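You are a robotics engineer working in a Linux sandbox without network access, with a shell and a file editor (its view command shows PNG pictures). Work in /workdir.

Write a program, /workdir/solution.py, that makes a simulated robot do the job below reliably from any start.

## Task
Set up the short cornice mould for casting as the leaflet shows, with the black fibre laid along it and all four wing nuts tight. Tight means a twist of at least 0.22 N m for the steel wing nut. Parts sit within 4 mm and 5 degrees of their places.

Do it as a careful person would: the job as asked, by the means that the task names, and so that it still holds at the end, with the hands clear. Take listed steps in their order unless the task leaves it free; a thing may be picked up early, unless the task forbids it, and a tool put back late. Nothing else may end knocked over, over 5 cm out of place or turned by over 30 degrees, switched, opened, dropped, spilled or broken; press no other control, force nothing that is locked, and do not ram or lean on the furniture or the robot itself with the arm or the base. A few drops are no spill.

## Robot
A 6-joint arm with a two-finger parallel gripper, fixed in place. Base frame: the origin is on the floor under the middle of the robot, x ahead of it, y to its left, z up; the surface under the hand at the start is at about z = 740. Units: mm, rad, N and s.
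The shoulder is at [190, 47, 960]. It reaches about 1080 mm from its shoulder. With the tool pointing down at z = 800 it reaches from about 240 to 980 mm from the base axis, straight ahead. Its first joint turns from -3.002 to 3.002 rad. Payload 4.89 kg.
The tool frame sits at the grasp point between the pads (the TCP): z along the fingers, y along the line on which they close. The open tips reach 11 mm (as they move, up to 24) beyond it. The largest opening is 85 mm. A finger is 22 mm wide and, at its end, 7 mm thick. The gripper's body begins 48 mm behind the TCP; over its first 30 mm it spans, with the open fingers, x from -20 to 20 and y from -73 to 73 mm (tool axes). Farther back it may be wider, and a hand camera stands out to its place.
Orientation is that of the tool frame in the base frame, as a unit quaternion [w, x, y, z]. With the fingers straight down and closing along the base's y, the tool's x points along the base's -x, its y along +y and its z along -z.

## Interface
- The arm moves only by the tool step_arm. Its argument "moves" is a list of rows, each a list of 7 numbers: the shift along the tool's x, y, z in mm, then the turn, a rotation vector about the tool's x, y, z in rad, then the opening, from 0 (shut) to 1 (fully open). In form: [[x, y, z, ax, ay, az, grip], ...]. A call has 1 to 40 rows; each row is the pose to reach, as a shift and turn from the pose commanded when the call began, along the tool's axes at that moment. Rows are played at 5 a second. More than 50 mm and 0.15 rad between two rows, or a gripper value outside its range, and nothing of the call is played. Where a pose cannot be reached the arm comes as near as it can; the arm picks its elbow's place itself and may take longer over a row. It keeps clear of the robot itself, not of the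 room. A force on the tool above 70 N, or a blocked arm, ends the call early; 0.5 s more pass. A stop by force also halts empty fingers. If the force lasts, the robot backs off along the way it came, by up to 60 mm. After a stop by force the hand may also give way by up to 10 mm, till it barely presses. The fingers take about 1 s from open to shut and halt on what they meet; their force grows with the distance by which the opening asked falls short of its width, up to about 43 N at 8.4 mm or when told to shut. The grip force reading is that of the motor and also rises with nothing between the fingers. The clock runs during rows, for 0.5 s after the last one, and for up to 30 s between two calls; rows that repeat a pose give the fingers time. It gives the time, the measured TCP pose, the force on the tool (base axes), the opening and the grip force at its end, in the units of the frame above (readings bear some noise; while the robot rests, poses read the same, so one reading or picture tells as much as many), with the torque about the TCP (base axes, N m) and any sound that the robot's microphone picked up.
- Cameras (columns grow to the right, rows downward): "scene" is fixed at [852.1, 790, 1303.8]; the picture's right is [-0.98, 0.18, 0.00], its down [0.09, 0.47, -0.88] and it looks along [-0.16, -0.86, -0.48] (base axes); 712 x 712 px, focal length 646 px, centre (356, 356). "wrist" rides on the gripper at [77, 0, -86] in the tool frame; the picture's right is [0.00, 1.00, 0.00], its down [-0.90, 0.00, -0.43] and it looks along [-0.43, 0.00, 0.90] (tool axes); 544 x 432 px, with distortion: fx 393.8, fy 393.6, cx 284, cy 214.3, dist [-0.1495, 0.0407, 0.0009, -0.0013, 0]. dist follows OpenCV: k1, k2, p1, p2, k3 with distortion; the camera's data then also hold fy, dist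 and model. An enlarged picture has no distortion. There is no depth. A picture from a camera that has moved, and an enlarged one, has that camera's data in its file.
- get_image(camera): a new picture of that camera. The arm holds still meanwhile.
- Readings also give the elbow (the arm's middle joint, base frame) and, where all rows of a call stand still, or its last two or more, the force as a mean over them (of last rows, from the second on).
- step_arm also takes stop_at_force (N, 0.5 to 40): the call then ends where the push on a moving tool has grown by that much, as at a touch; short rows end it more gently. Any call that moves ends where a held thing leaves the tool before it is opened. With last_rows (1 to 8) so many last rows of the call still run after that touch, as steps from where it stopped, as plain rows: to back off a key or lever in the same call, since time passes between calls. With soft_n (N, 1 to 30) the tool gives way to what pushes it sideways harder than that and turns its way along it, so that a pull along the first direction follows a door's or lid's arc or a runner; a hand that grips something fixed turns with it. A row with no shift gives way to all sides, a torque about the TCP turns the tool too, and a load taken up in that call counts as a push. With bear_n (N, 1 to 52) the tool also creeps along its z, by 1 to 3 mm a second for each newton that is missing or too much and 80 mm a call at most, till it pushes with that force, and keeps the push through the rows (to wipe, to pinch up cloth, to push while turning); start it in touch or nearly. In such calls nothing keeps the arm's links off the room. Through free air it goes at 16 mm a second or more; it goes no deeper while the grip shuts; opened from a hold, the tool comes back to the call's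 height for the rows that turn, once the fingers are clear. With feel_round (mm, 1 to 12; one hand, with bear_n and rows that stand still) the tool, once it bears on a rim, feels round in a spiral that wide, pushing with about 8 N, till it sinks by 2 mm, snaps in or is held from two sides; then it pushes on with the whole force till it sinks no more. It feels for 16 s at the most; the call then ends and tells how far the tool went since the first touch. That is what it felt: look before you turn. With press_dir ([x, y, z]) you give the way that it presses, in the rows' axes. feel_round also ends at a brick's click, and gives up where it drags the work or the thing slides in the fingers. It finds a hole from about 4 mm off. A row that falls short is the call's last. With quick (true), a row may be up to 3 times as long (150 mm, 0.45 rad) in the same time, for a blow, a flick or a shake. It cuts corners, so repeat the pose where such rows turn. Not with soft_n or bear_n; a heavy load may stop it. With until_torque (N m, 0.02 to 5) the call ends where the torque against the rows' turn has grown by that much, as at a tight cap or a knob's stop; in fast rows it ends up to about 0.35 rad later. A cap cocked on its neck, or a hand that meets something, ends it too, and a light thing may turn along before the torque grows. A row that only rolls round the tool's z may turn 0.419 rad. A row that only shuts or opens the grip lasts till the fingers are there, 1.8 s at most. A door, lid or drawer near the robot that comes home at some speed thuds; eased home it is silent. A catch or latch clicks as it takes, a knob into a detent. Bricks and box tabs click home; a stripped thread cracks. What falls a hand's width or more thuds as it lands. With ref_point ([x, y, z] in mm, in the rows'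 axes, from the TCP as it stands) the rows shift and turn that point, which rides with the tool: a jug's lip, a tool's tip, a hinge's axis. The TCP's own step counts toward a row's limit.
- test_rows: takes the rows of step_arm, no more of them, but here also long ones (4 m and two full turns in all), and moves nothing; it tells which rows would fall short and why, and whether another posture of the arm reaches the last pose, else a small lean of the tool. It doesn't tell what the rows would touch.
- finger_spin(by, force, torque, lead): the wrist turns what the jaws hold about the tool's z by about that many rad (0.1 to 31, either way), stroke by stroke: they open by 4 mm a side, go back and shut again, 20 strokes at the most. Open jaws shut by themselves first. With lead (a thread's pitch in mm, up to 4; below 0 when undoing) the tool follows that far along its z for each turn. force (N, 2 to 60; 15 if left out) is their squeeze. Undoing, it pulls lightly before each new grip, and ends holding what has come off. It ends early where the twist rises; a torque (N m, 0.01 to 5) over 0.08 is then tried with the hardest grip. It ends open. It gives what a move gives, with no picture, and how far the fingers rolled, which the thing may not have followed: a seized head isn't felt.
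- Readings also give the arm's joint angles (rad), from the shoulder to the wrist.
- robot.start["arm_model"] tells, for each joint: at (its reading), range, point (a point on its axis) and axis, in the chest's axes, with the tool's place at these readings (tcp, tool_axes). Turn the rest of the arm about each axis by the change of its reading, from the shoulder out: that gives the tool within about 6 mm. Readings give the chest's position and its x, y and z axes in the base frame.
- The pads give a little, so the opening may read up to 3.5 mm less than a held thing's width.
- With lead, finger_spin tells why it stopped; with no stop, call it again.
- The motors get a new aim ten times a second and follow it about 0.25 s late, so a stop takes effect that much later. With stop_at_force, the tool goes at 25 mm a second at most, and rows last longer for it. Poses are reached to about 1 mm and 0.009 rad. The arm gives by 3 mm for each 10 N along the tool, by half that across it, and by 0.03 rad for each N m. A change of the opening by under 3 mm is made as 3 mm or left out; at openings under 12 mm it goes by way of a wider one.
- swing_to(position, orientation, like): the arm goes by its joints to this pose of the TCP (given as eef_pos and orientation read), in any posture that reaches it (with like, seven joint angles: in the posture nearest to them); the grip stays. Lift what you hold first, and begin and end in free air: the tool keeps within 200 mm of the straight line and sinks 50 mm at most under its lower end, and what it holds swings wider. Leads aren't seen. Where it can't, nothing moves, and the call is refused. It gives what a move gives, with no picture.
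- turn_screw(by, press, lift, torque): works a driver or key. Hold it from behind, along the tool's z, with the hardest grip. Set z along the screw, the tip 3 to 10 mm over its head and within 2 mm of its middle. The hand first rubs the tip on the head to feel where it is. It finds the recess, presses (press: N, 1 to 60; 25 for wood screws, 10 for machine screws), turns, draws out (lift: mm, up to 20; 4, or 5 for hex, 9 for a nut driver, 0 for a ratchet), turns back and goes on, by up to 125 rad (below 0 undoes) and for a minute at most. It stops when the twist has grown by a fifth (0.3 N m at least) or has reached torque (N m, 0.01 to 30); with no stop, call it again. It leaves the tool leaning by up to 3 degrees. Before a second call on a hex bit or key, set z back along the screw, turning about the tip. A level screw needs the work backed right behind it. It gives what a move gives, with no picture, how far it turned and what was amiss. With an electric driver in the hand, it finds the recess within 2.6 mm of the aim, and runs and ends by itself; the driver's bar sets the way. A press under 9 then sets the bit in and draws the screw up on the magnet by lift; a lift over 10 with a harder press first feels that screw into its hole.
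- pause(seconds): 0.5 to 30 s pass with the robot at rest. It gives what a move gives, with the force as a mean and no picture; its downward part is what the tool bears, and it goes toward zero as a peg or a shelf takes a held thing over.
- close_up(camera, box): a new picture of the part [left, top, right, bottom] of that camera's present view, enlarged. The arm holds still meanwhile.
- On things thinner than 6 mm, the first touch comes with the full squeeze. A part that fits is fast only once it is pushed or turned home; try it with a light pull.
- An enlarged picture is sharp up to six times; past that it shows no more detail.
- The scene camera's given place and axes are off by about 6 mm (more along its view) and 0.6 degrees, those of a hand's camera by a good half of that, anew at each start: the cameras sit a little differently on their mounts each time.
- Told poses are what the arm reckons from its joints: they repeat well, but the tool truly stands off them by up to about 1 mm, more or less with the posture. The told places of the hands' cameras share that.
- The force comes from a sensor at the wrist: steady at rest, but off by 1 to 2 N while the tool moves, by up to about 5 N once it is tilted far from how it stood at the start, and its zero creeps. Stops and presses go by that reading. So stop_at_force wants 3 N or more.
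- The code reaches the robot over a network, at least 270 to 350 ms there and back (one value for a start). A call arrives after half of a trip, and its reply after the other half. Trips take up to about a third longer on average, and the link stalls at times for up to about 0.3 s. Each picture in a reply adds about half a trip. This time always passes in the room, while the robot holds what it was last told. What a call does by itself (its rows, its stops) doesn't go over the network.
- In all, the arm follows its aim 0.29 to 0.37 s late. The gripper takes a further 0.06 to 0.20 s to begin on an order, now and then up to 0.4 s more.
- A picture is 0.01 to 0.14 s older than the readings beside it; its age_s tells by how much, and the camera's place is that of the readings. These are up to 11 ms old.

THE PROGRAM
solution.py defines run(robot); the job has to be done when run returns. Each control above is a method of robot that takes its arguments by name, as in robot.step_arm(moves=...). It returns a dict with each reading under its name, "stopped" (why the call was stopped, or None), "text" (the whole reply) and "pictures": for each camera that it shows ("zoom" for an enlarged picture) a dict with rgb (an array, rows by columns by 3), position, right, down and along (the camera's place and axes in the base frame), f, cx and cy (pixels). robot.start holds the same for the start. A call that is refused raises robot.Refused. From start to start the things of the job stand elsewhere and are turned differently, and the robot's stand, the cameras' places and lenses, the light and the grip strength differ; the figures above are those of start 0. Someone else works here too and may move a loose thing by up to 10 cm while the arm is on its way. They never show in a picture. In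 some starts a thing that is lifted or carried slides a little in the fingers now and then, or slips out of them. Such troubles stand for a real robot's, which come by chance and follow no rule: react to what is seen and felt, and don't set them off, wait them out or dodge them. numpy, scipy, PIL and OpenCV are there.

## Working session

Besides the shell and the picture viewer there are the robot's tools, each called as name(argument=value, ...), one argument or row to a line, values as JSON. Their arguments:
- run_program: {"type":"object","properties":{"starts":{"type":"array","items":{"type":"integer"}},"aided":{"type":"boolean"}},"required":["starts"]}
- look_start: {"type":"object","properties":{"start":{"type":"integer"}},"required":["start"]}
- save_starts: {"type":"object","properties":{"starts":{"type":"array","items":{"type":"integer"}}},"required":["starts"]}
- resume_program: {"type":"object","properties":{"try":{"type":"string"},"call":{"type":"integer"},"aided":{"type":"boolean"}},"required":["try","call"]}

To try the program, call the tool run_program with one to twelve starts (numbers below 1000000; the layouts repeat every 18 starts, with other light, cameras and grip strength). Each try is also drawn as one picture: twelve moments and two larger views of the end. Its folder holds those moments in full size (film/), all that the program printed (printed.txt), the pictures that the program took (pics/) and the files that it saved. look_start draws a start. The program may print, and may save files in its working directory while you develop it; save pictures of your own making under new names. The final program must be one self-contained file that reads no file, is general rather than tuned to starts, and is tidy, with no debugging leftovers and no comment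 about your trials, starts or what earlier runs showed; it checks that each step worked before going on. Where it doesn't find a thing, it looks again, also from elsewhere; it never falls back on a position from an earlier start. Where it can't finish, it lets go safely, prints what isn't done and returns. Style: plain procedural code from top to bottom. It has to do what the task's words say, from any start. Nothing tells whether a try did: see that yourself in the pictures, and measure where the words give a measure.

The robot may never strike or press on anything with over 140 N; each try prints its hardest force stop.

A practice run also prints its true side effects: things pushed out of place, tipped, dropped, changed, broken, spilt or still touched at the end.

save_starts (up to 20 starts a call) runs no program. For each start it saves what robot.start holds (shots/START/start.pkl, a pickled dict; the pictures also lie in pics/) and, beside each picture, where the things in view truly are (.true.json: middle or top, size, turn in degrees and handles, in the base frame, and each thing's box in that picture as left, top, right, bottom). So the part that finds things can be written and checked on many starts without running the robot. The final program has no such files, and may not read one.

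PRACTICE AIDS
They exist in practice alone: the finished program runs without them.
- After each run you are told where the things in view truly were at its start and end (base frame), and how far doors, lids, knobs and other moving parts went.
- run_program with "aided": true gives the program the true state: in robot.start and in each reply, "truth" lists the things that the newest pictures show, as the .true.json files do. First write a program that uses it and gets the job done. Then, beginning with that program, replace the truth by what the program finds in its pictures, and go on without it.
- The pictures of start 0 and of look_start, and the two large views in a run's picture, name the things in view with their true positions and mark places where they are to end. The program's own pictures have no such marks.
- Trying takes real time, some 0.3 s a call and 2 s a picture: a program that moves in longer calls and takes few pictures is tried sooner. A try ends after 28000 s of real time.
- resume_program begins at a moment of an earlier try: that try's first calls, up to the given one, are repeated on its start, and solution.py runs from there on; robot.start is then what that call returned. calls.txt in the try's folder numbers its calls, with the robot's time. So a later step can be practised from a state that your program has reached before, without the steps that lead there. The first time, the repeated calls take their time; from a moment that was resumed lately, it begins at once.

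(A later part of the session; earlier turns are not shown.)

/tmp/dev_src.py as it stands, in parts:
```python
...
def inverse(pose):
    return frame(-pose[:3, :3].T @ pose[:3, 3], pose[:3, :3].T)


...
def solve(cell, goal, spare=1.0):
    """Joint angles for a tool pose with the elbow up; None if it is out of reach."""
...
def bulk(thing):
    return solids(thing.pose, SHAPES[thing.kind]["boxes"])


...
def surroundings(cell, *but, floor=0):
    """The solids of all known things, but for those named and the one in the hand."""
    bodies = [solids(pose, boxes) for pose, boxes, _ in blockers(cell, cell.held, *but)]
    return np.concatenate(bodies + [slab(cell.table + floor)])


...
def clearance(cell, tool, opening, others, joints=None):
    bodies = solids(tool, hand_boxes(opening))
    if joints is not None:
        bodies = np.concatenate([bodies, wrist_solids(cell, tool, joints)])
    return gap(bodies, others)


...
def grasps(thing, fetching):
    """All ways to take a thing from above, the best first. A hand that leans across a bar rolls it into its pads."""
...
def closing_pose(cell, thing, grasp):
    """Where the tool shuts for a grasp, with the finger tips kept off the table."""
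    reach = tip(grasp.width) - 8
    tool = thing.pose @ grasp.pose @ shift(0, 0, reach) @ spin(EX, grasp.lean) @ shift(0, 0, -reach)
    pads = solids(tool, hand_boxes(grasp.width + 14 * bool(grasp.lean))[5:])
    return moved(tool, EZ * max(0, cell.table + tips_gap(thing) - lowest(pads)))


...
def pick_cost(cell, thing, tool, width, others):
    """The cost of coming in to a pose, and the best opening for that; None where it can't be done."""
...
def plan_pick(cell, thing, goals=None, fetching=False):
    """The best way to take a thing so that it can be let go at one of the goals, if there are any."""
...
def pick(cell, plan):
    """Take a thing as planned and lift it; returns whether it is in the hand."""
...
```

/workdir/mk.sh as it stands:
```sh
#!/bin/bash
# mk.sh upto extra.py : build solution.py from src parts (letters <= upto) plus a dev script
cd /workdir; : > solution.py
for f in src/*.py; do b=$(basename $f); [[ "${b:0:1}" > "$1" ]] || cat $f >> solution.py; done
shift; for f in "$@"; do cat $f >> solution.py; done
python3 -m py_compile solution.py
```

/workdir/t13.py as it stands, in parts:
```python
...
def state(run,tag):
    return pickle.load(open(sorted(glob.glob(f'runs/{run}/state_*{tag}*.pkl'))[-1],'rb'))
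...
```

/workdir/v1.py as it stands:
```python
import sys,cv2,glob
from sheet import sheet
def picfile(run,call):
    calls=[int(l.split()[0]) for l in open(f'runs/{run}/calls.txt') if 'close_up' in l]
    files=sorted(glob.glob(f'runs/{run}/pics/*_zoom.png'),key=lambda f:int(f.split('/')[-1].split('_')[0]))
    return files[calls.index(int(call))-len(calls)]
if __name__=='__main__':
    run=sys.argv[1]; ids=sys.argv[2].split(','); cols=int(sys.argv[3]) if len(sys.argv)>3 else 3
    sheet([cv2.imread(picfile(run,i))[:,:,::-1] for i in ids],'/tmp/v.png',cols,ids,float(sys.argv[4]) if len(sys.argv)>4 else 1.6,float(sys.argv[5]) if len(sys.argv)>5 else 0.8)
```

```bash
cd /workdir; ./mk.sh z x_dev.py; grep -n "seen\|fetch\|pick pin\|INJECT\|LOST" runs/041_start135/log.txt | tail -22 | head -14 | cut -c1-170; cat > t40.py <<'EOF'
from t13 import *
import collections
for run,tag,kind in (('041_start148','0922','stop'),('041_start135','1469','pin')):
    cell,places,n=state(run,tag)
    for thing in [t for t in cell.things if t.kind==kind and not t.placed]:
        P=inverse(cell.bed.pose)@thing.pose
        print(run,P[:3,3],P[:3,0],P[:3,2],'base',thing.pose[:3,3],'reach',np.linalg.norm((thing.pose[:3,3]-cell.pivots[0])[:2]))
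        others=surroundings(cell,thing,floor=-3); why=collections.Counter(); best=[]
        for grasp in grasps(thing,True):
            tool=closing_pose(cell,thing,grasp); j=solve(cell,tool)
            if j is None: why['unreach']+=1; continue
            c=clearance(cell,tool,grasp.width+5,others[:-1],j)
            if c<0.8:
                hit=[t.kind for t in cell.things if t is not thing and clearance(cell,tool,grasp.width+5,bulk(t),j)<0.8]
                why['hit '+','.join(sorted(set(hit)))]+=1; best.append((round(c,1),hit,round(grasp.cost,1),round(grasp.width))); continue
            why['ok' if pick_cost(cell,thing,tool,grasp.width,others[:-1]) else 'cost']+=1
        print(why); print(sorted(best,reverse=True)[:5]); print(bool(plan_pick(cell,thing,None,True)))
EOF
python3 t40.py
```

```text
709:    INJECT pin [136.1 163.1 158. ]
711:    LOST pin 0.0 [117.4 154.2 158.7]
715:    seen 0.79 [138.  170.1 -18.1] up [0.06, -0.18, 0.98] yaw 114
716:  pick pin cost 4.0 at [138.  170.1 -18.1] open 34 lean 0.0 G [-5.8  1.2 64.8] [ 0.3 -0.1 -0.9]
737:  fetch pin False
738:  pick pin cost 2.0 at [354.5  43.8  -8.2] open 34 lean 0.0 G [-1.7  2.5 60. ] [ 0.1 -0.1 -1. ]
754:  fetch pin False
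755:  pick pin cost 2.4 at [204.2 221.5 -15.8] open 34 lean 0.0 G [ 2.7 -5.3 60.8] [-0.2  0.3 -0.9]
764:    INJECT pin [140.3 183.6 170.9]
765:    LOST pin 0.0 [131.3 173.6 170.9]
769:    seen 0.74 [136.5 104.  -12.7] up [0.77, 0.63, 0.05] yaw -138
773:    seen 0.77 [136.1 104.  -11.8] up [-0.95, -0.32, 0.01] yaw 39
774:  fetch pin True
775:  pick pin cost 17.5 at [136.1 104.  -11.8] open 35.999412363391095 lean 0.0 G [-19.7  -6.1  37.1] [ 0.9  0.4 -0.2]
041_start148 [91.92 10.59 39.49] [-1. -0. -0.] [-0.    0.96 -0.29] base [ 607.79 -312.84  798.81] reach 630.7485019886167
Counter({'hit bed,nut,rule': 1174, 'hit rule': 433, 'hit bed,rule': 215, 'hit nut,rule': 128})
[(np.float64(-7.5), ['rule', 'nut'], np.float64(21.2), 48), (np.float64(-7.5), ['rule', 'nut'], np.float64(21.2), 48), (np.float64(-7.5), ['rule'], np.float64(22.4), 48), (np.float64(-7.5), ['rule'], np.float64(22.4), 48), (np.float64(-7.5), ['rule'], np.float64(21.8), 48)]
False
041_start135 [ 36.24 166.12 -11.37] [-0.02 -0.12  0.99] [ 0.99 -0.11  0.01] base [595.51 686.36 747.73] reach 870.5345822582049
Counter({'hit leaflet': 504, 'unreach': 289, 'hit leaflet,rule': 85, 'hit bed,leaflet,nut,rule': 48, 'hit bed,leaflet,rule,stop': 24, 'hit bridge,leaflet': 21, 'hit bed,lath,leaflet,nut,rule,stop': 19, 'hit bridge,leaflet,rule': 19, 'hit bed,lath,leaflet,rule,stop': 18, 'hit bed,leaflet,nut,rule,stop': 14, 'hit leaflet,nut,rule': 14, 'hit bed,bridge,lath,leaflet,nut,rule,stop': 11, 'hit bed,leaflet,rule': 10, 'hit bed,bridge,lath,leaflet,nut,pin,rule,stop': 8, 'hit bed,bridge,lath,leaflet,nut,pin,rule': 8, 'hit bridge,lath,leaflet': 6, 'hit bridge,lath,leaflet,pin': 5, 'hit bed,bridge,lath,leaflet,nut,pin,rule,wad': 5, 'hit bed,lath,leaflet,nut,rule': 4, 'hit bridge,lath,leaflet,nut,rule': 4, 'hit bridge,leaflet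,nut': 3, 'hit bed,bridge,lath,leaflet,nut,rule,wad': 3, 'hit bed,bridge,lath,leaflet,nut,pin,rule,stop,wad': 3, 'hit bridge,leaflet,nut,rule': 3, 'hit bed,lath,nut,rule,stop': 2, 'hit bed,bridge,lath,nut,pin,rule,stop': 2, 'hit bed,bridge,lath,leaflet,nut,pin,wad': 2, 'hit lath,leaflet': 2, 'hit bridge,lath,leaflet,rule,stop': 2, 'hit bridge,lath,leaflet,nut,rule,stop': 2, 'hit bridge,lath,leaflet,nut,pin,rule': 2, 'hit lath,leaflet,nut,rule': 1, 'hit bridge,leaflet,pin': 1, 'hit bed,bridge,lath,leaflet,rule': 1, 'hit lath,leaflet,rule': 1})
[(np.float64(-2.0), ['leaflet'], np.float64(21.2), 44), (np.float64(-2.0), ['leaflet'], np.float64(15.9), 44), (np.float64(-2.0), ['leaflet'], np.float64(13.6), 44), (np.float64(-2.9), ['leaflet', 'bridge'], np.float64(14.4), 44), (np.float64(-2.9), ['leaflet'], np.float64(20.1), 44)]
False
```

```bash
cd /workdir; echo '{}' > cfg.json; ./mk.sh z x_dev.py
```

```text
(no output)
```

run_program(
  starts=[162,180,150,151,152,153,154,155,156,157,158,159],
)

```text
start 162: the program ran to its end; ended at 2014 s after 967 calls; force stops 0; side effects: none; picture: runs/042_start162/film.png
truly, at the start (base frame, mm): green side rule middle [578.0, -10.0, 767.0], turned 46.0 degrees; red end stop middle [740.0, 8.0, 764.0], turned -44.0 degrees; pine lath middle [534.0, -322.0, 750.0], turned -48.0 degrees; blue bridge middle [937.0, -19.0, 755.0], turned -145.0 degrees; green side rule middle [612.0, -62.0, 767.0], turned -136.0 degrees; red end stop middle [773.0, 132.0, 764.0], turned 50.0 degrees; pine lath middle [474.0, -331.0, 750.0], turned -42.0 degrees; blue bridge middle [987.0, 34.0, 755.0], turned -132.0 degrees; fibre wad middle [862.0, 157.0, 749.0], turned 118.0 degrees; fibre wad middle [972.0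, 219.0, 749.0], turned 163.0 degrees; fibre wad middle [1112.0, -5.0, 749.0], turned 122.0 degrees; brass pin middle [549.0, -464.0, 763.0], turned 54.0 degrees; brass pin middle [681.0, -515.0, 763.0], turned -123.0 degrees; brass pin middle [422.0, -153.0, 763.0], turned -71.0 degrees; brass pin middle [746.0, -354.0, 763.0], turned 59.0 degrees; steel wing nut middle [359.0, -333.0, 748.0], turned 60.0 degrees
truly, at the end (base frame, mm): green side rule middle [789.0, -222.0, 785.0], turned -135.0 degrees; red end stop middle [624.0, -280.0, 782.0], turned -135.0 degrees; pine lath middle [706.0, -140.0, 804.0], turned 45.0 degrees; blue bridge middle [770.0, -134.0, 815.0], turned 45.0 degrees; green side rule middle [682.0, -117.0, 785.0], turned 45.0 degrees; red end stop middle [846.0, -58.0, 782.0], turned -135.0 degrees; pine lath middle [764.0, -198.0, 804.0], turned -135.0 degrees; blue bridge middle [701.0, -205.0, 815.0], turned -134.0 degrees; fibre wad middle [736.0, -170.0, 799.0], turned -136.0 degrees; fibre wad middle [665.0, -240.0, 799.0], turned -134.0 degrees; fibre wad middle [805.0, -98.0, 799.0], turned -134.0 degrees; brass pin middle [687.0, -192.0, 820.0], turned 131.0 degrees; brass pin middle [756.0, -119.0, 820.0], turned -174.0 degrees; brass pin middle [784.0, -148.0, 820.0], turned 8.0 degrees; brass pin middle [715.0, -220.0, 820.0], turned 98.0 degrees; steel wing nut middle [864.0, -146.0, 809.0], turned 170.0 degrees
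LOST wad 26.9 [  2.6 222.6 258.1]
The mould is set up.

start 180: the program ran to its end; ended at 1722 s after 877 calls; force stops 0; side effects: none; picture: runs/042_start180/film.png
truly, at the start (base frame, mm): green side rule middle [578.0, -10.0, 767.0], turned 46.0 degrees; red end stop middle [740.0, 8.0, 764.0], turned -44.0 degrees; pine lath middle [534.0, -322.0, 750.0], turned -48.0 degrees; blue bridge middle [937.0, -19.0, 755.0], turned -145.0 degrees; green side rule middle [612.0, -62.0, 767.0], turned -136.0 degrees; red end stop middle [773.0, 132.0, 764.0], turned 50.0 degrees; pine lath middle [474.0, -331.0, 750.0], turned -42.0 degrees; blue bridge middle [987.0, 34.0, 755.0], turned -132.0 degrees; fibre wad middle [862.0, 157.0, 749.0], turned 118.0 degrees; fibre wad middle [972.0, 219.0, 749.0], turned 163.0 degrees; fibre wad middle [1112.0, -5.0, 749.0], turned 122.0 degrees; brass pin middle [549.0, -464.0, 763.0], turned 54.0 degrees; brass pin middle [681.0, -515.0, 763.0], turned -123.0 degrees; brass pin middle [422.0, -153.0, 763.0], turned -71.0 degrees; brass pin middle [746.0, -354.0, 763.0], turned 59.0 degrees; steel wing nut middle [359.0, -333.0, 748.0], turned 60.0 degrees
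truly, at the end (base frame, mm): green side rule middle [682.0, -117.0, 785.0], turned 45.0 degrees; red end stop middle [624.0, -282.0, 782.0], turned -135.0 degrees; pine lath middle [706.0, -140.0, 804.0], turned 45.0 degrees; blue bridge middle [770.0, -134.0, 815.0], turned 45.0 degrees; green side rule middle [787.0, -222.0, 785.0], turned -135.0 degrees; red end stop middle [846.0, -59.0, 782.0], turned -135.0 degrees; pine lath middle [764.0, -199.0, 804.0], turned -135.0 degrees; blue bridge middle [700.0, -204.0, 815.0], turned -135.0 degrees; fibre wad middle [806.0, -100.0, 799.0], turned -136.0 degrees; fibre wad middle [665.0, -240.0, 799.0], turned -135.0 degrees; fibre wad middle [736.0, -171.0, 799.0], turned -136.0 degrees; brass pin middle [686.0, -191.0, 820.0], turned 136.0 degrees; brass pin middle [783.0, -148.0, 820.0], turned -47.0 degrees; brass pin middle [755.0, -119.0, 820.0], turned -112.0 degrees; brass pin middle [714.0, -218.0, 820.0], turned 109.0 degrees; steel wing nut middle [864.0, -146.0, 809.0], turned 170.0 degrees

The mould is set up.

start 150: the program ran to its end; ended at 1959 s after 973 calls; force stops 0; side effects: none; picture: runs/042_start150/film.png
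truly, at the start (base frame, mm): green side rule middle [516.0, 120.0, 767.0], turned 89.0 degrees; red end stop middle [604.0, 406.0, 764.0], turned -101.0 degrees; pine lath middle [685.0, -95.0, 750.0], turned 0.0 degrees; blue bridge middle [891.0, 417.0, 755.0], turned -174.0 degrees; green side rule middle [583.0, 158.0, 767.0], turned -95.0 degrees; red end stop middle [627.0, 528.0, 764.0], turned -85.0 degrees; pine lath middle [781.0, -172.0, 750.0], turned -180.0 degrees; blue bridge middle [763.0, 452.0, 755.0], turned -90.0 degrees; fibre wad middle [533.0, 621.0, 749.0], turned -161.0 degrees; fibre wad middle [745.0, 640.0, 749.0], turned 28.0 degrees; fibre wad middle [815.0, 529.0, 749.0], turned 13.0 degrees; brass pin middle [590.0, -271.0, 763.0], turned -131.0 degrees; brass pin middle [552.0, -269.0, 763.0], turned 63.0 degrees; brass pin middle [872.0, 106.0, 763.0], turned -152.0 degrees; brass pin middle [900.0, -3.0, 763.0], turned 154.0 degrees; steel wing nut middle [894.0, -237.0, 748.0], turned -96.0 degrees
truly, at the end (base frame, mm): green side rule middle [666.0, 149.0, 785.0], turned 90.0 degrees; red end stop middle [742.0, 306.0, 782.0], turned -90.0 degrees; pine lath middle [782.0, 151.0, 804.0], turned 90.0 degrees; blue bridge middle [741.0, 100.0, 815.0], turned 90.0 degrees; green side rule middle [815.0, 149.0, 785.0], turned -90.0 degrees; red end stop middle [740.0, -8.0, 782.0], turned -90.0 degrees; pine lath middle [700.0, 149.0, 804.0], turned -90.0 degrees; blue bridge middle [741.0, 199.0, 815.0], turned -90.0 degrees; fibre wad middle [740.0, 250.0, 799.0], turned -90.0 degrees; fibre wad middle [740.0, 49.0, 799.0], turned -90.0 degrees; fibre wad middle [740.0, 150.0, 799.0], turned -91.0 degrees; brass pin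 middle [720.0, 99.0, 820.0], turned -70.0 degrees; brass pin middle [760.0, 100.0, 820.0], turned 29.0 degrees; brass pin middle [761.0, 198.0, 820.0], turned -122.0 degrees; brass pin middle [721.0, 198.0, 820.0], turned 63.0 degrees; steel wing nut middle [665.0, 258.0, 809.0], turned 15.0 degrees
solution.py:927: RuntimeWarning: overflow encountered in square
  shares.append(np.sum(seen / (1 + (field[way, row, column] / (scale * slack)) ** 2), 1) / (seen.sum(1) + 0.01))

The mould is set up.

start 151: the program ran to its end; ended at 2007 s after 996 calls; force stops 0; side effects: none; picture: runs/042_start151/film.png
truly, at the start (base frame, mm): green side rule middle [589.0, -93.0, 767.0], turned 44.0 degrees; red end stop middle [799.0, 14.0, 764.0], turned -132.0 degrees; pine lath middle [505.0, -367.0, 750.0], turned -49.0 degrees; blue bridge middle [998.0, -154.0, 755.0], turned -139.0 degrees; green side rule middle [621.0, -147.0, 767.0], turned -135.0 degrees; red end stop middle [863.0, 98.0, 764.0], turned 117.0 degrees; pine lath middle [488.0, -410.0, 750.0], turned -45.0 degrees; blue bridge middle [1089.0, -86.0, 755.0], turned 15.0 degrees; fibre wad middle [829.0, 192.0, 749.0], turned 145.0 degrees; fibre wad middle [1030.0, 136.0, 749.0], turned -12.0 degrees; fibre wad middle [983.0, -17.0, 749.0], turned -131.0 degrees; brass pin middle [300.0, -467.0, 763.0], turned 66.0 degrees; brass pin middle [706.0, -549.0, 763.0], turned -176.0 degrees; brass pin middle [575.0, -598.0, 763.0], turned 4.0 degrees; brass pin middle [407.0, -434.0, 763.0], turned 51.0 degrees; steel wing nut middle [318.0, -412.0, 748.0], turned -45.0 degrees
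truly, at the end (base frame, mm): green side rule middle [788.0, -293.0, 785.0], turned -135.0 degrees; red end stop middle [847.0, -131.0, 782.0], turned -134.0 degrees; pine lath middle [707.0, -213.0, 804.0], turned 45.0 degrees; blue bridge middle [771.0, -205.0, 815.0], turned 45.0 degrees; green side rule middle [682.0, -188.0, 785.0], turned 45.0 degrees; red end stop middle [624.0, -352.0, 782.0], turned -135.0 degrees; pine lath middle [766.0, -270.0, 804.0], turned 45.0 degrees; blue bridge middle [700.0, -276.0, 815.0], turned 45.0 degrees; fibre wad middle [806.0, -170.0, 799.0], turned -136.0 degrees; fibre wad middle [665.0, -311.0, 799.0], turned -135.0 degrees; fibre wad middle [736.0, -240.0, 799.0], turned -135.0 degrees; brass pin middle [785.0, -219.0, 820.0], turned 142.0 degrees; brass pin middle [686.0, -263.0, 820.0], turned 106.0 degrees; brass pin middle [714.0, -290.0, 820.0], turned -41.0 degrees; brass pin middle [756.0, -191.0, 820.0], turned 97.0 degrees; steel wing nut middle [712.0, -369.0, 809.0], turned -42.0 degrees

The mould is set up.

start 152: the program ran to its end; ended at 1844 s after 953 calls; force stops 0; side effects: none; picture: runs/042_start152/film.png
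truly, at the start (base frame, mm): green side rule middle [502.0, -153.0, 767.0], turned 46.0 degrees; red end stop middle [726.0, 21.0, 764.0], turned 124.0 degrees; pine lath middle [430.0, -437.0, 750.0], turned -42.0 degrees; blue bridge middle [801.0, -88.0, 755.0], turned -143.0 degrees; green side rule middle [592.0, -195.0, 767.0], turned -136.0 degrees; red end stop middle [804.0, 192.0, 764.0], turned -46.0 degrees; pine lath middle [417.0, -481.0, 750.0], turned -45.0 degrees; blue bridge middle [861.0, 60.0, 755.0], turned -40.0 degrees; fibre wad middle [856.0, 158.0, 749.0], turned -154.0 degrees; fibre wad middle [1045.0, -167.0, 749.0], turned -108.0 degrees; fibre wad middle [1077.0, -42.0, 749.0], turned -53.0 degrees; brass pin middle [426.0, -552.0, 763.0], turned 9.0 degrees; brass pin middle [505.0, -738.0, 770.0], turned -81.0 degrees; brass pin middle [696.0, -518.0, 763.0], turned 171.0 degrees; brass pin middle [352.0, -564.0, 763.0], turned 62.0 degrees; steel wing nut middle [319.0, -613.0, 748.0], turned 3.0 degrees
truly, at the end (base frame, mm): green side rule middle [718.0, -364.0, 785.0], turned -135.0 degrees; red end stop middle [555.0, -423.0, 782.0], turned 45.0 degrees; pine lath middle [636.0, -282.0, 804.0], turned -135.0 degrees; blue bridge middle [629.0, -346.0, 815.0], turned -135.0 degrees; green side rule middle [612.0, -258.0, 785.0], turned 45.0 degrees; red end stop middle [776.0, -200.0, 782.0], turned 45.0 degrees; pine lath middle [694.0, -341.0, 804.0], turned -135.0 degrees; blue bridge middle [700.0, -275.0, 815.0], turned -135.0 degrees; fibre wad middle [736.0, -240.0, 799.0], turned -136.0 degrees; fibre wad middle [594.0, -382.0, 799.0], turned -136.0 degrees; fibre wad middle [665.0, -311.0, 799.0], turned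 -136.0 degrees; brass pin middle [643.0, -359.0, 820.0], turned 18.0 degrees; brass pin middle [614.0, -331.0, 820.0], turned -6.0 degrees; brass pin middle [685.0, -261.0, 820.0], turned 150.0 degrees; brass pin middle [713.0, -289.0, 820.0], turned 134.0 degrees; steel wing nut middle [794.0, -287.0, 809.0], turned -26.0 degrees
LOST nut 0.0 [310.  -54.5  75.5]
The mould is set up.

start 153: the program ran to its end; ended at 1680 s after 880 calls; force stops 0; side effects: none; picture: runs/042_start153/film.png
truly, at the start (base frame, mm): green side rule middle [287.0, 458.0, 767.0], turned 137.0 degrees; red end stop middle [303.0, 864.0, 764.0], turned -33.0 degrees; pine lath middle [586.0, 369.0, 750.0], turned 46.0 degrees; blue bridge middle [292.0, 787.0, 755.0], turned -45.0 degrees; green side rule middle [326.0, 521.0, 767.0], turned -45.0 degrees; red end stop middle [128.0, 683.0, 764.0], turned 11.0 degrees; pine lath middle [629.0, 328.0, 750.0], turned 43.0 degrees; blue bridge middle [290.0, 739.0, 755.0], turned -46.0 degrees; fibre wad middle [-1.0, 789.0, 749.0], turned 27.0 degrees; fibre wad middle [149.0, 910.0, 749.0], turned -61.0 degrees; fibre wad middle [278.0, 985.0, 749.0], turned -106.0 degrees; brass pin middle [733.0, 374.0, 770.0], turned -127.0 degrees; brass pin middle [841.0, 526.0, 763.0], turned -80.0 degrees; brass pin middle [864.0, 477.0, 763.0], turned 80.0 degrees; steel wing nut middle [772.0, 234.0, 748.0], turned -32.0 degrees; steel wing nut middle [917.0, 330.0, 748.0], turned -117.0 degrees
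truly, at the end (base frame, mm): green side rule middle [505.0, 647.0, 785.0], turned -45.0 degrees; red end stop middle [563.0, 483.0, 782.0], turned -45.0 degrees; pine lath middle [482.0, 623.0, 804.0], turned -45.0 degrees; blue bridge middle [417.0, 628.0, 815.0], turned -45.0 degrees; green side rule middle [400.0, 542.0, 785.0], turned 135.0 degrees; red end stop middle [342.0, 706.0, 782.0], turned 135.0 degrees; pine lath middle [423.0, 567.0, 804.0], turned -45.0 degrees; blue bridge middle [487.0, 559.0, 815.0], turned -46.0 degrees; fibre wad middle [382.0, 665.0, 799.0], turned -46.0 degrees; fibre wad middle [452.0, 594.0, 799.0], turned -45.0 degrees; fibre wad middle [523.0, 525.0, 799.0], turned -44.0 degrees; brass pin middle [472.0, 546.0, 820.0], turned -122.0 degrees; brass pin middle [403.0, 614.0, 820.0], turned 170.0 degrees; brass pin middle [501.0, 573.0, 820.0], turned -88.0 degrees; brass pin middle [432.0, 642.0, 820.0], turned -150.0 degrees; steel wing nut middle [581.0, 571.0, 809.0], turned 37.0 degrees

The mould is set up.

start 154: the program ran to its end; ended at 1616 s after 828 calls; force stops 0; side effects: none; picture: runs/042_start154/film.png
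truly, at the start (base frame, mm): green side rule middle [321.0, 418.0, 767.0], turned 134.0 degrees; red end stop middle [37.0, 835.0, 764.0], turned 130.0 degrees; pine lath middle [634.0, 358.0, 750.0], turned 43.0 degrees; blue bridge middle [335.0, 755.0, 755.0], turned -51.0 degrees; green side rule middle [402.0, 439.0, 767.0], turned -48.0 degrees; red end stop middle [199.0, 635.0, 764.0], turned -28.0 degrees; pine lath middle [636.0, 302.0, 750.0], turned 44.0 degrees; blue bridge middle [299.0, 813.0, 755.0], turned -46.0 degrees; fibre wad middle [92.0, 728.0, 749.0], turned 135.0 degrees; fibre wad middle [165.0, 785.0, 749.0], turned 123.0 degrees; fibre wad middle [214.0, 898.0, 749.0], turned -35.0 degrees; brass pin middle [723.0, 324.0, 763.0], turned 50.0 degrees; brass pin middle [937.0, 380.0, 763.0], turned 21.0 degrees; brass pin middle [655.0, 433.0, 757.0], turned -144.0 degrees; brass pin middle [850.0, 422.0, 763.0], turned 157.0 degrees; steel wing nut middle [668.0, 77.0, 748.0], turned 125.0 degrees
truly, at the end (base frame, mm): green side rule middle [436.0, 505.0, 785.0], turned 135.0 degrees; red end stop middle [377.0, 669.0, 782.0], turned 135.0 degrees; pine lath middle [459.0, 529.0, 804.0], turned 135.0 degrees; blue bridge middle [453.0, 592.0, 815.0], turned -45.0 degrees; green side rule middle [541.0, 611.0, 785.0], turned -45.0 degrees; red end stop middle [600.0, 447.0, 782.0], turned -45.0 degrees; pine lath middle [518.0, 585.0, 804.0], turned -45.0 degrees; blue bridge middle [525.0, 523.0, 815.0], turned -45.0 degrees; fibre wad middle [558.0, 487.0, 799.0], turned -46.0 degrees; fibre wad middle [418.0, 630.0, 799.0], turned -45.0 degrees; fibre wad middle [487.0, 559.0, 799.0], turned -45.0 degrees; brass pin middle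 [439.0, 577.0, 820.0], turned 117.0 degrees; brass pin middle [540.0, 537.0, 820.0], turned 147.0 degrees; brass pin middle [511.0, 510.0, 820.0], turned 121.0 degrees; brass pin middle [466.0, 606.0, 820.0], turned -157.0 degrees; steel wing nut middle [512.0, 430.0, 809.0], turned 27.0 degrees

The mould is set up.

start 155: the program ran to its end; ended at 674 s after 337 calls; force stops 0; side effects: cast rule0 on the floor; picture: runs/042_start155/film.png
truly, at the start (base frame, mm): green side rule middle [335.0, 453.0, 767.0], turned 136.0 degrees; red end stop middle [189.0, 657.0, 764.0], turned -80.0 degrees; pine lath middle [670.0, 407.0, 750.0], turned 44.0 degrees; blue bridge middle [409.0, 833.0, 755.0], turned 122.0 degrees; green side rule middle [408.0, 461.0, 767.0], turned -46.0 degrees; red end stop middle [173.0, 882.0, 764.0], turned -153.0 degrees; pine lath middle [681.0, 351.0, 750.0], turned 43.0 degrees; blue bridge middle [363.0, 877.0, 755.0], turned -41.0 degrees; fibre wad middle [134.0, 752.0, 749.0], turned 160.0 degrees; fibre wad middle [25.0, 823.0, 749.0], turned 150.0 degrees; fibre wad middle [285.0, 966.0, 749.0], turned 165.0 degrees; brass pin middle [728.0, 549.0, 763.0], turned -172.0 degrees; brass pin middle [722.0, 603.0, 763.0], turned 55.0 degrees; brass pin middle [634.0, 226.0, 763.0], turned 60.0 degrees; brass pin middle [707.0, 320.0, 763.0], turned -112.0 degrees; steel wing nut middle [696.0, 244.0, 748.0], turned -94.0 degrees
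truly, at the end (base frame, mm): green side rule middle [196.0, 338.0, 15.0], turned 135.0 degrees; red end stop middle [189.0, 657.0, 764.0], turned -80.0 degrees; pine lath middle [670.0, 407.0, 750.0], turned 44.0 degrees; blue bridge middle [409.0, 833.0, 755.0], turned 122.0 degrees; green side rule middle [576.0, 647.0, 785.0], turned -45.0 degrees; red end stop middle [173.0, 882.0, 764.0], turned -153.0 degrees; pine lath middle [681.0, 351.0, 750.0], turned 43.0 degrees; blue bridge middle [363.0, 877.0, 755.0], turned -41.0 degrees; fibre wad middle [134.0, 752.0, 749.0], turned 160.0 degrees; fibre wad middle [25.0, 823.0, 749.0], turned 150.0 degrees; fibre wad middle [773.0, 101.0, 749.0], turned -18.0 degrees; brass pin middle [728.0, 549.0, 763.0], turned -172.0 degrees; brass pin middle [722.0, 603.0, 763.0], turned 55.0 degrees; brass pin middle [634.0, 226.0, 763.0], turned 60.0 degrees; brass pin middle [707.0, 320.0, 763.0], turned -112.0 degrees; steel wing nut middle [696.0, 244.0, 748.0], turned -94.0 degrees
 [-432.2   95.1   65.9]
LOST wad 26.9 [-424.2   86.5   67.2]
LOST wad 28.8 [ 517.5 -168.6   -1.8]
LOST rule 0.0 [ -34.7 -232.8   67.5]
FAILED near side rule
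FAILED near side rule
FAILED near side rule
Not done: near side rule, far left wing nut, far right wing nut, near left wing nut, near right wing nut, left end stop,

start 156: the program ran to its end; ended at 1627 s after 864 calls; force stops 0; side effects: none; picture: runs/042_start156/film.png
truly, at the start (base frame, mm): green side rule middle [429.0, -310.0, 767.0], turned 50.0 degrees; red end stop middle [665.0, -145.0, 764.0], turned -161.0 degrees; pine lath middle [368.0, -569.0, 750.0], turned -52.0 degrees; blue bridge middle [724.0, -507.0, 755.0], turned -53.0 degrees; green side rule middle [515.0, -325.0, 767.0], turned -135.0 degrees; red end stop middle [834.0, 53.0, 764.0], turned 175.0 degrees; pine lath middle [346.0, -622.0, 750.0], turned -45.0 degrees; blue bridge middle [887.0, -224.0, 755.0], turned 32.0 degrees; fibre wad middle [871.0, -77.0, 749.0], turned 138.0 degrees; fibre wad middle [815.0, -279.0, 749.0], turned -28.0 degrees; fibre wad middle [732.0, -46.0, 749.0], turned 95.0 degrees; brass pin middle [455.0, -784.0, 763.0], turned -152.0 degrees; brass pin middle [593.0, -697.0, 763.0], turned 118.0 degrees; brass pin middle [600.0, -618.0, 763.0], turned 163.0 degrees; brass pin middle [283.0, -812.0, 763.0], turned 19.0 degrees; steel wing nut middle [244.0, -584.0, 748.0], turned -129.0 degrees
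truly, at the end (base frame, mm): green side rule middle [541.0, -400.0, 785.0], turned 45.0 degrees; red end stop middle [704.0, -341.0, 782.0], turned -135.0 degrees; pine lath middle [565.0, -423.0, 804.0], turned -135.0 degrees; blue bridge middle [558.0, -488.0, 815.0], turned -135.0 degrees; green side rule middle [647.0, -505.0, 785.0], turned -135.0 degrees; red end stop middle [483.0, -564.0, 782.0], turned 45.0 degrees; pine lath middle [623.0, -481.0, 804.0], turned 45.0 degrees; blue bridge middle [629.0, -417.0, 815.0], turned 45.0 degrees; fibre wad middle [523.0, -523.0, 799.0], turned -134.0 degrees; fibre wad middle [665.0, -382.0, 799.0], turned -135.0 degrees; fibre wad middle [594.0, -453.0, 799.0], turned -136.0 degrees; brass pin middle [614.0, -403.0, 820.0], turned -20.0 degrees; brass pin middle [572.0, -503.0, 820.0], turned 115.0 degrees; brass pin middle [544.0, -475.0, 820.0], turned 2.0 degrees; brass pin middle [644.0, -431.0, 820.0], turned 34.0 degrees; steel wing nut middle [465.0, -476.0, 809.0], turned -68.0 degrees

The mould is set up.

start 157: the program ran to its end; ended at 1781 s after 926 calls; force stops 0; side effects: none; picture: runs/042_start157/film.png
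truly, at the start (base frame, mm): green side rule middle [319.0, 481.0, 767.0], turned 131.0 degrees; red end stop middle [68.0, 793.0, 764.0], turned 6.0 degrees; pine lath middle [629.0, 424.0, 750.0], turned 45.0 degrees; blue bridge middle [397.0, 808.0, 757.0], turned -64.0 degrees; green side rule middle [389.0, 529.0, 767.0], turned -43.0 degrees; red end stop middle [241.0, 719.0, 764.0], turned 122.0 degrees; pine lath middle [653.0, 400.0, 750.0], turned 45.0 degrees; blue bridge middle [320.0, 915.0, 755.0], turned 77.0 degrees; fibre wad middle [162.0, 729.0, 749.0], turned -127.0 degrees; fibre wad middle [232.0, 841.0, 749.0], turned -130.0 degrees; fibre wad middle [135.0, 879.0, 749.0], turned 140.0 degrees; brass pin middle [653.0, 618.0, 763.0], turned 142.0 degrees; brass pin middle [712.0, 263.0, 763.0], turned 4.0 degrees; brass pin middle [879.0, 540.0, 763.0], turned 35.0 degrees; brass pin middle [763.0, 270.0, 763.0], turned -160.0 degrees; steel wing nut middle [605.0, 217.0, 748.0], turned -9.0 degrees
truly, at the end (base frame, mm): green side rule middle [435.0, 576.0, 785.0], turned 135.0 degrees; red end stop middle [599.0, 519.0, 782.0], turned 135.0 degrees; pine lath middle [458.0, 601.0, 804.0], turned -45.0 degrees; blue bridge middle [451.0, 664.0, 815.0], turned -45.0 degrees; green side rule middle [540.0, 683.0, 785.0], turned -45.0 degrees; red end stop middle [377.0, 740.0, 782.0], turned 135.0 degrees; pine lath middle [517.0, 658.0, 804.0], turned -45.0 degrees; blue bridge middle [522.0, 594.0, 815.0], turned 135.0 degrees; fibre wad middle [418.0, 701.0, 799.0], turned -46.0 degrees; fibre wad middle [559.0, 560.0, 799.0], turned -46.0 degrees; fibre wad middle [489.0, 628.0, 799.0], turned -44.0 degrees; brass pin middle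 [509.0, 580.0, 820.0], turned 131.0 degrees; brass pin middle [466.0, 679.0, 820.0], turned 60.0 degrees; brass pin middle [536.0, 608.0, 820.0], turned -132.0 degrees; brass pin middle [437.0, 650.0, 820.0], turned -2.0 degrees; steel wing nut middle [359.0, 653.0, 809.0], turned 47.0 degrees

The mould is set up.

start 158: the program ran to its end; ended at 1732 s after 874 calls; force stops 0; side effects: none; picture: runs/042_start158/film.png
truly, at the start (base frame, mm): green side rule middle [456.0, -130.0, 767.0], turned 44.0 degrees; red end stop middle [638.0, -22.0, 764.0], turned -137.0 degrees; pine lath middle [365.0, -445.0, 750.0], turned -47.0 degrees; blue bridge middle [800.0, -188.0, 755.0], turned 42.0 degrees; green side rule middle [467.0, -242.0, 767.0], turned -137.0 degrees; red end stop middle [699.0, 41.0, 764.0], turned 88.0 degrees; pine lath middle [305.0, -462.0, 750.0], turned -44.0 degrees; blue bridge middle [815.0, -102.0, 755.0], turned -149.0 degrees; fibre wad middle [877.0, -15.0, 749.0], turned -166.0 degrees; fibre wad middle [1012.0, -202.0, 749.0], turned -21.0 degrees; fibre wad middle [909.0, 87.0, 749.0], turned -20.0 degrees; brass pin middle [649.0, -452.0, 763.0], turned 27.0 degrees; brass pin middle [565.0, -711.0, 763.0], turned -112.0 degrees; brass pin middle [440.0, -464.0, 763.0], turned 35.0 degrees; brass pin middle [278.0, -612.0, 763.0], turned -180.0 degrees; steel wing nut middle [210.0, -566.0, 748.0], turned 33.0 degrees
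truly, at the end (base frame, mm): green side rule middle [647.0, -364.0, 785.0], turned -135.0 degrees; red end stop middle [705.0, -200.0, 782.0], turned -135.0 degrees; pine lath middle [565.0, -283.0, 804.0], turned -135.0 degrees; blue bridge middle [558.0, -346.0, 815.0], turned 45.0 degrees; green side rule middle [542.0, -259.0, 785.0], turned 45.0 degrees; red end stop middle [483.0, -423.0, 782.0], turned 45.0 degrees; pine lath middle [623.0, -340.0, 804.0], turned -135.0 degrees; blue bridge middle [629.0, -275.0, 815.0], turned -135.0 degrees; fibre wad middle [665.0, -241.0, 799.0], turned -136.0 degrees; fibre wad middle [522.0, -382.0, 799.0], turned -135.0 degrees; fibre wad middle [596.0, -311.0, 799.0], turned -136.0 degrees; brass pin middle [614.0, -260.0, 820.0], turned 66.0 degrees; brass pin middle [642.0, -289.0, 820.0], turned -66.0 degrees; brass pin middle [544.0, -332.0, 820.0], turned 106.0 degrees; brass pin middle [572.0, -361.0, 820.0], turned -134.0 degrees; steel wing nut middle [465.0, -335.0, 809.0], turned -58.0 degrees

The mould is set up.

start 159: the program ran to its end; ended at 1792 s after 881 calls; force stops 0; side effects: none; picture: runs/042_start159/film.png
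truly, at the start (base frame, mm): green side rule middle [304.0, 428.0, 767.0], turned 134.0 degrees; red end stop middle [178.0, 648.0, 764.0], turned 165.0 degrees; pine lath middle [597.0, 381.0, 750.0], turned 45.0 degrees; blue bridge middle [322.0, 794.0, 755.0], turned -56.0 degrees; green side rule middle [367.0, 480.0, 767.0], turned -46.0 degrees; red end stop middle [118.0, 868.0, 764.0], turned -128.0 degrees; pine lath middle [626.0, 349.0, 750.0], turned 45.0 degrees; blue bridge middle [281.0, 891.0, 755.0], turned -44.0 degrees; fibre wad middle [230.0, 969.0, 749.0], turned 67.0 degrees; fibre wad middle [99.0, 763.0, 749.0], turned 5.0 degrees; fibre wad middle [9.0, 820.0, 749.0], turned -149.0 degrees; brass pin middle [701.0, 616.0, 763.0], turned -112.0 degrees; brass pin middle [817.0, 460.0, 763.0], turned -165.0 degrees; brass pin middle [744.0, 179.0, 763.0], turned 109.0 degrees; brass pin middle [748.0, 412.0, 763.0], turned 88.0 degrees; steel wing nut middle [547.0, 191.0, 748.0], turned -18.0 degrees
truly, at the end (base frame, mm): green side rule middle [505.0, 647.0, 785.0], turned -45.0 degrees; red end stop middle [342.0, 705.0, 782.0], turned 135.0 degrees; pine lath middle [424.0, 566.0, 804.0], turned -45.0 degrees; blue bridge middle [488.0, 560.0, 815.0], turned -45.0 degrees; green side rule middle [400.0, 542.0, 785.0], turned 135.0 degrees; red end stop middle [564.0, 483.0, 782.0], turned -45.0 degrees; pine lath middle [483.0, 622.0, 804.0], turned 135.0 degrees; blue bridge middle [417.0, 629.0, 815.0], turned -45.0 degrees; fibre wad middle [525.0, 523.0, 799.0], turned -46.0 degrees; fibre wad middle [453.0, 594.0, 799.0], turned -46.0 degrees; fibre wad middle [382.0, 666.0, 799.0], turned -46.0 degrees; brass pin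 middle [502.0, 574.0, 820.0], turned -100.0 degrees; brass pin middle [402.0, 615.0, 820.0], turned -29.0 degrees; brass pin middle [431.0, 643.0, 820.0], turned 60.0 degrees; brass pin middle [474.0, 545.0, 820.0], turned 154.0 degrees; steel wing nut middle [324.0, 618.0, 809.0], turned -18.0 degrees

The mould is set up.
```

```bash
cd /workdir; cat lg.sh; grep -n "pick\|LOST\|STOPPED\|SOUND\|seen\|fetch\|==\|shut\|in hand\|SLID\|down\|retire" runs/042_start155/log.txt | cut -c1-190 | head -90
```

```text
#!/bin/bash
# lg.sh run from to width : compact log
sed -n "/${2:-.}/,/${3:-ZZZ}/p" /workdir/runs/$1/log.txt | sed 's/  *\[pic \([0-9]*\) \]/ #\1/g; s/stopped in row/row/; s/; the commanded.*one//; s/; the commanded.*got//; s/  */ /g' | grep -v -E "presence \[\]|under |depth error" | cut -c1-${4:-150}
29:  fetch wad True
30:  pick wad cost 13.3 at [-432.    95.2  -17.9] open 85.0 lean 0.0 G [-0.5  2.4 21.1] [-0.  -0.3 -0.9]
33:    down True [-0.   0.4  0.8] [ 0.4 -0.2  0.3]
34:    shut 59.6 30.5 [ 0.3 -1.1  2.8]
35:      [pic 56 ]    in hand wad 0.75 [-0.  -0.8 -0.6] [29.4  0.4  7.7] w 59.6
36:    in hand wad 0.74 [-0.  -0.5 -0.3] [23.8  0.7 11.5] w 59.6
38:    STOPPED 58 stopped in row 4: the held thing left the tool; the commanded pose is now the measured one
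39:    LOST wad 27.3 [-432.2   95.1   65.9]
43:    seen 0.88 [-432.4   95.1  -16.4] up [0.0, 0.0, 1.0] yaw -173
44:  fetch wad True
45:  pick wad cost 13.3 at [-432.4   95.1  -16.5] open 85.0 lean 0.0 G [-0.5  2.4 21.1] [-0.  -0.3 -0.9]
48:    down True [-0.   1.2  0.5] [ 0.7 -0.7 -0.3]
49:    shut 58.0 30.0 [-1. -3.  7.]
50:      [pic 80 ]    in hand wad 0.7 [-0.   0.  -2.1] [-1.5 -0.2  1.8] w 58.0
51:    in hand wad 0.67 [-0.1 -0.2 -2. ] [-0.4 -0.1  0.7] w 58.0
53:    LOST wad 26.9 [-424.2   86.5   67.2]
57:    seen 0.88 [-432.6  102.   -16.1] up [-0.0, 0.02, 1.0] yaw -172
58:  fetch wad True
59:  pick wad cost 13.8 at [-432.7  102.1  -16.1] open 85.0 lean 0.0 G [-0.5  3.8 21.6] [ 0.  -0.5 -0.9]
62:    down True [0.4 0.5 0.2] [ 0.  -0.8 -0.1]
63:    shut 60.5 30.3 [-0.1 -2.   2.8]
64:      [pic 103 ]    in hand wad 0.59 [ 0.   0.  -1.4] [-6.9  0.6 33.3] w 60.5
65:    in hand wad 0.59 [ 0.  -0.1 -0.8] [-15.7   0.3  36.5] w 60.5
67:      [pic 106 ]    in hand wad 0.65 [-0. -0. -0.] [-18.3   0.9  69.2] w 60.5
68:    SLID wad 106 0.65 [ 0. -0. -0.] [-18.3   0.9  69.2]
69:      [pic 109 ]    in hand wad 0.62 [-0.  -0.2 -0.4] [ 2.  -0.4 22.7] w 60.5
70:    STOPPED 110 stopped in row 6: the held thing left the tool; the commanded pose is now the measured one
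71:    LOST wad 28.8 [ 517.5 -168.6   -1.8]
73:    STOPPED 112 stopped in row 3: the held thing left the tool; the commanded pose is now the measured one
76:    seen 0.89 [ 524.4 -171.7  -16.5] up [-0.01, -0.01, 1.0] yaw 27
77:== far_side_rule call 124 t=251 cpu=35
78:  pick rule cost 2.3 at [ -33.3 -232.4  -17. ] open 46 lean 0.0 G [ 0.   0.  42.7] [ 0.  0. -1.]
82:    down True [ 0.4 -0.4  0. ] [ 0.4  0.  -0.4]
83:    shut 30.0 32.8 [ 0.1 -0.3 -0.2]
84:    STOPPED 132 stopped in row 4: the held thing left the tool; the commanded pose is now the measured one
85:    SOUND 133 heard: thud
86:    LOST rule 0.0 [ -34.7 -232.8   67.5]
91:  pick rule cost 1.6 at [  12.4 -175.3  -17.4] open 50 lean 0.0 G [ 0.   0.  42.7] [ 0.  0. -1.]
95:    down True [ 0.5 -0.2  0.1] [0.7 0.1 0.2]
96:    shut 30.0 32.9 [ 0.7 -0.4  0.2]
97:      [pic 188 ]    in hand rule 0.95 [-0.5 -0.1 -0. ] [ 2.  -6.5 -1.3] w 30.0
98:      [pic 190 ]    in hand rule 0.93 [ 0.2 -0.   0.1] [-0.  -2.5  0.2] w 30.0
99:      [pic 192 ]    in hand rule 0.97 [ 0.1 -0.   0. ] [-0.2 -1.5 -0.2] w 30.0
104:== near_side_rule call 198 t=398 cpu=47
110:== near_side_rule call 244 t=484 cpu=58
116:== near_side_rule call 290 t=578 cpu=66
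```

View /workdir/runs/042_start155/film.png

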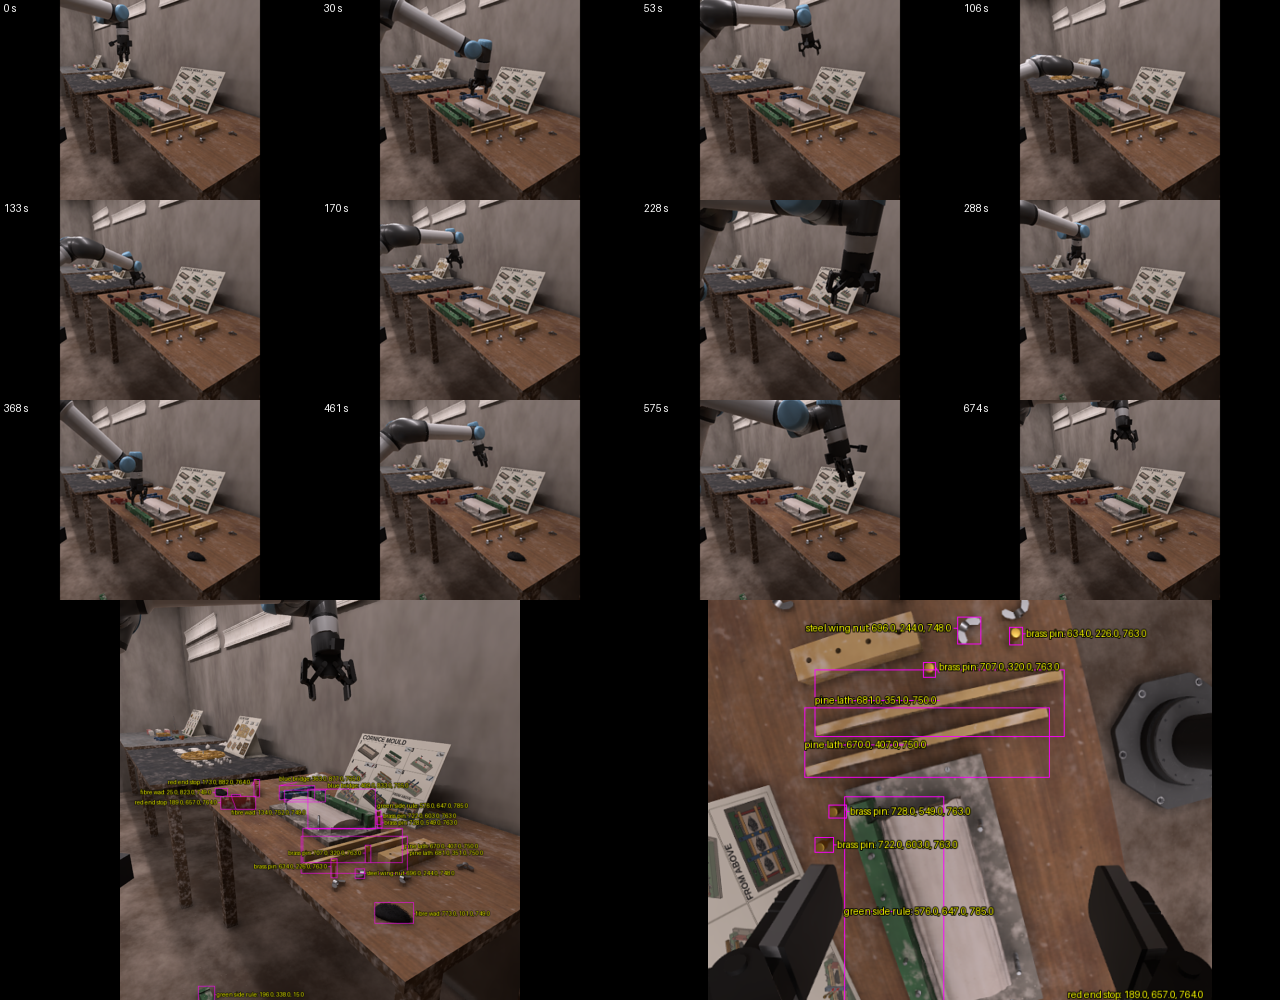

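```bash
cd /workdir; cat > t41.py <<'EOF'
import re,glob,numpy as np
rows=[]
for f in sorted(glob.glob('runs/03[135]_*/log.txt')+glob.glob('runs/04[02]_*/log.txt')):
    L=open(f).read().split('\n'); pick=None
    for i,l in enumerate(L):
        m=re.search(r'pick (\w+) cost ([\d.]+) at \[([^\]]*)\]',l)
        if m: pick=(m[1],float(m[2]),np.array(m[3].split(),float))
        m=re.search(r'LOST (\w+) ([\d.]+) \[([^\]]*)\]',l)
        if m:
            p=np.array(m[3].split(),float); best=None
            for k in L[i+1:i+80]:
                if re.match(r'  (pick|fetch)|==|FAILED',k): break
                s=re.search(r'seen ([\d.]+) \[([^\]]*)\]',k)
                if s and (best is None or float(s[1])>best[0]): best=(float(s[1]),np.array(s[2].split(),float))
            rows.append((m[1],f.split('/')[1].replace('_start',':'),pick[1],p.round().astype(int).tolist(),int(np.linalg.norm((p-pick[2])[:2])),None if best is None else (best[0],int(np.linalg.norm((best[1]-p)[:2])))))
for r in sorted(rows): print(*r)
print(len(rows))
EOF
python3 t41.py; head -5 runs/042_start155/calls.txt; sed -n 128,134p runs/042_start155/calls.txt | cut -c1-250
```

```text
bridge 033:81 1.0 [-441, -170, 68] 1 (0.96, 25)
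bridge 033:81 1.9 [480, -130, 17] 450 (0.99, 4)
bridge 033:81 15.4 [-430, -180, 154] 1 (0.86, 144)
bridge 040:127 4.7 [-289, 34, 68] 1 (0.96, 0)
lath 033:73 1.7 [275, -43, 67] 1 (0.91, 1)
lath 035:99 1.8 [311, -63, 68] 1 (0.98, 0)
lath 040:121 2.1 [246, -46, 67] 1 (0.95, 3)
nut 031:67 1.7 [315, -140, 74] 1 (0.69, 1043)
nut 031:69 1.7 [388, 54, 133] 102 (0.71, 735)
nut 033:73 5.3 [377, -103, 73] 1 (0.94, 45)
nut 033:73 5.4 [568, -217, 76] 0 (0.92, 11)
nut 033:75 2.4 [-107, -74, 54] 107 (0.91, 149)
nut 033:81 2.8 [455, -2, 152] 28 (0.84, 41)
nut 033:86 3.0 [523, -92, 137] 105 (0.8, 90)
nut 035:103 2.7 [-70, 41, 78] 135 (0.55, 13)
nut 035:91 5.1 [351, -83, 101] 32 (0.82, 89)
nut 035:91 13.0 [569, -138, 70] 374 (0.92, 57)
nut 035:99 3.0 [383, -171, 101] 42 (0.84, 30)
nut 040:127 6.3 [444, 18, 158] 0 (0.92, 134)
nut 042:152 2.8 [310, -54, 76] 151 (0.9, 77)
pin 033:75 1.4 [328, -184, 67] 1 (0.93, 1)
pin 033:75 1.4 [514, -71, 67] 1 (0.86, 7)
pin 033:79 1.3 [359, -49, 84] 148 None
pin 033:79 1.4 [246, -17, 85] 147 (0.89, 42)
pin 033:79 1.4 [366, 140, 67] 0 (0.96, 43)
rule 033:81 1.6 [-21, -213, 68] 0 (0.84, 13)
rule 033:85 2.1 [1, -140, 68] 0 (0.86, 1)
rule 042:155 2.3 [-35, -233, 68] 1 None
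wad 031:60 1.4 [-290, 76, 113] 211 (0.7, 84)
wad 033:81 1.0 [-359, -89, 67] 1 (0.5, 3)
wad 033:86 1.9 [100, 2, 91] 519 (0.74, 2)
wad 035:108 20.6 [-171, 214, 216] 222 (0.87, 167)
wad 035:98 14.3 [-374, 198, 66] 0 (0.88, 11)
wad 040:126 24.2 [-382, 150, 67] 0 (0.79, 15)
wad 042:155 13.3 [-432, 95, 66] 0 (0.88, 0)
wad 042:155 13.3 [-424, 86, 67] 11 (0.88, 17)
wad 042:155 13.8 [518, -169, -2] 988 (0.89, 7)
wad 042:162 21.9 [3, 223, 258] 392 (0.65, 81)
38
1 4.2 s step_arm
2 4.5 s close_up
3 7.9 s step_arm
4 8.2 s close_up
5 8.7 s close_up
128 261.2 s step_arm
129 263.4 s step_arm
130 265.5 s step_arm
131 267.2 s step_arm
132 268.7 s step_arm
133 270.2 s step_arm
134 272.4 s step_arm
```

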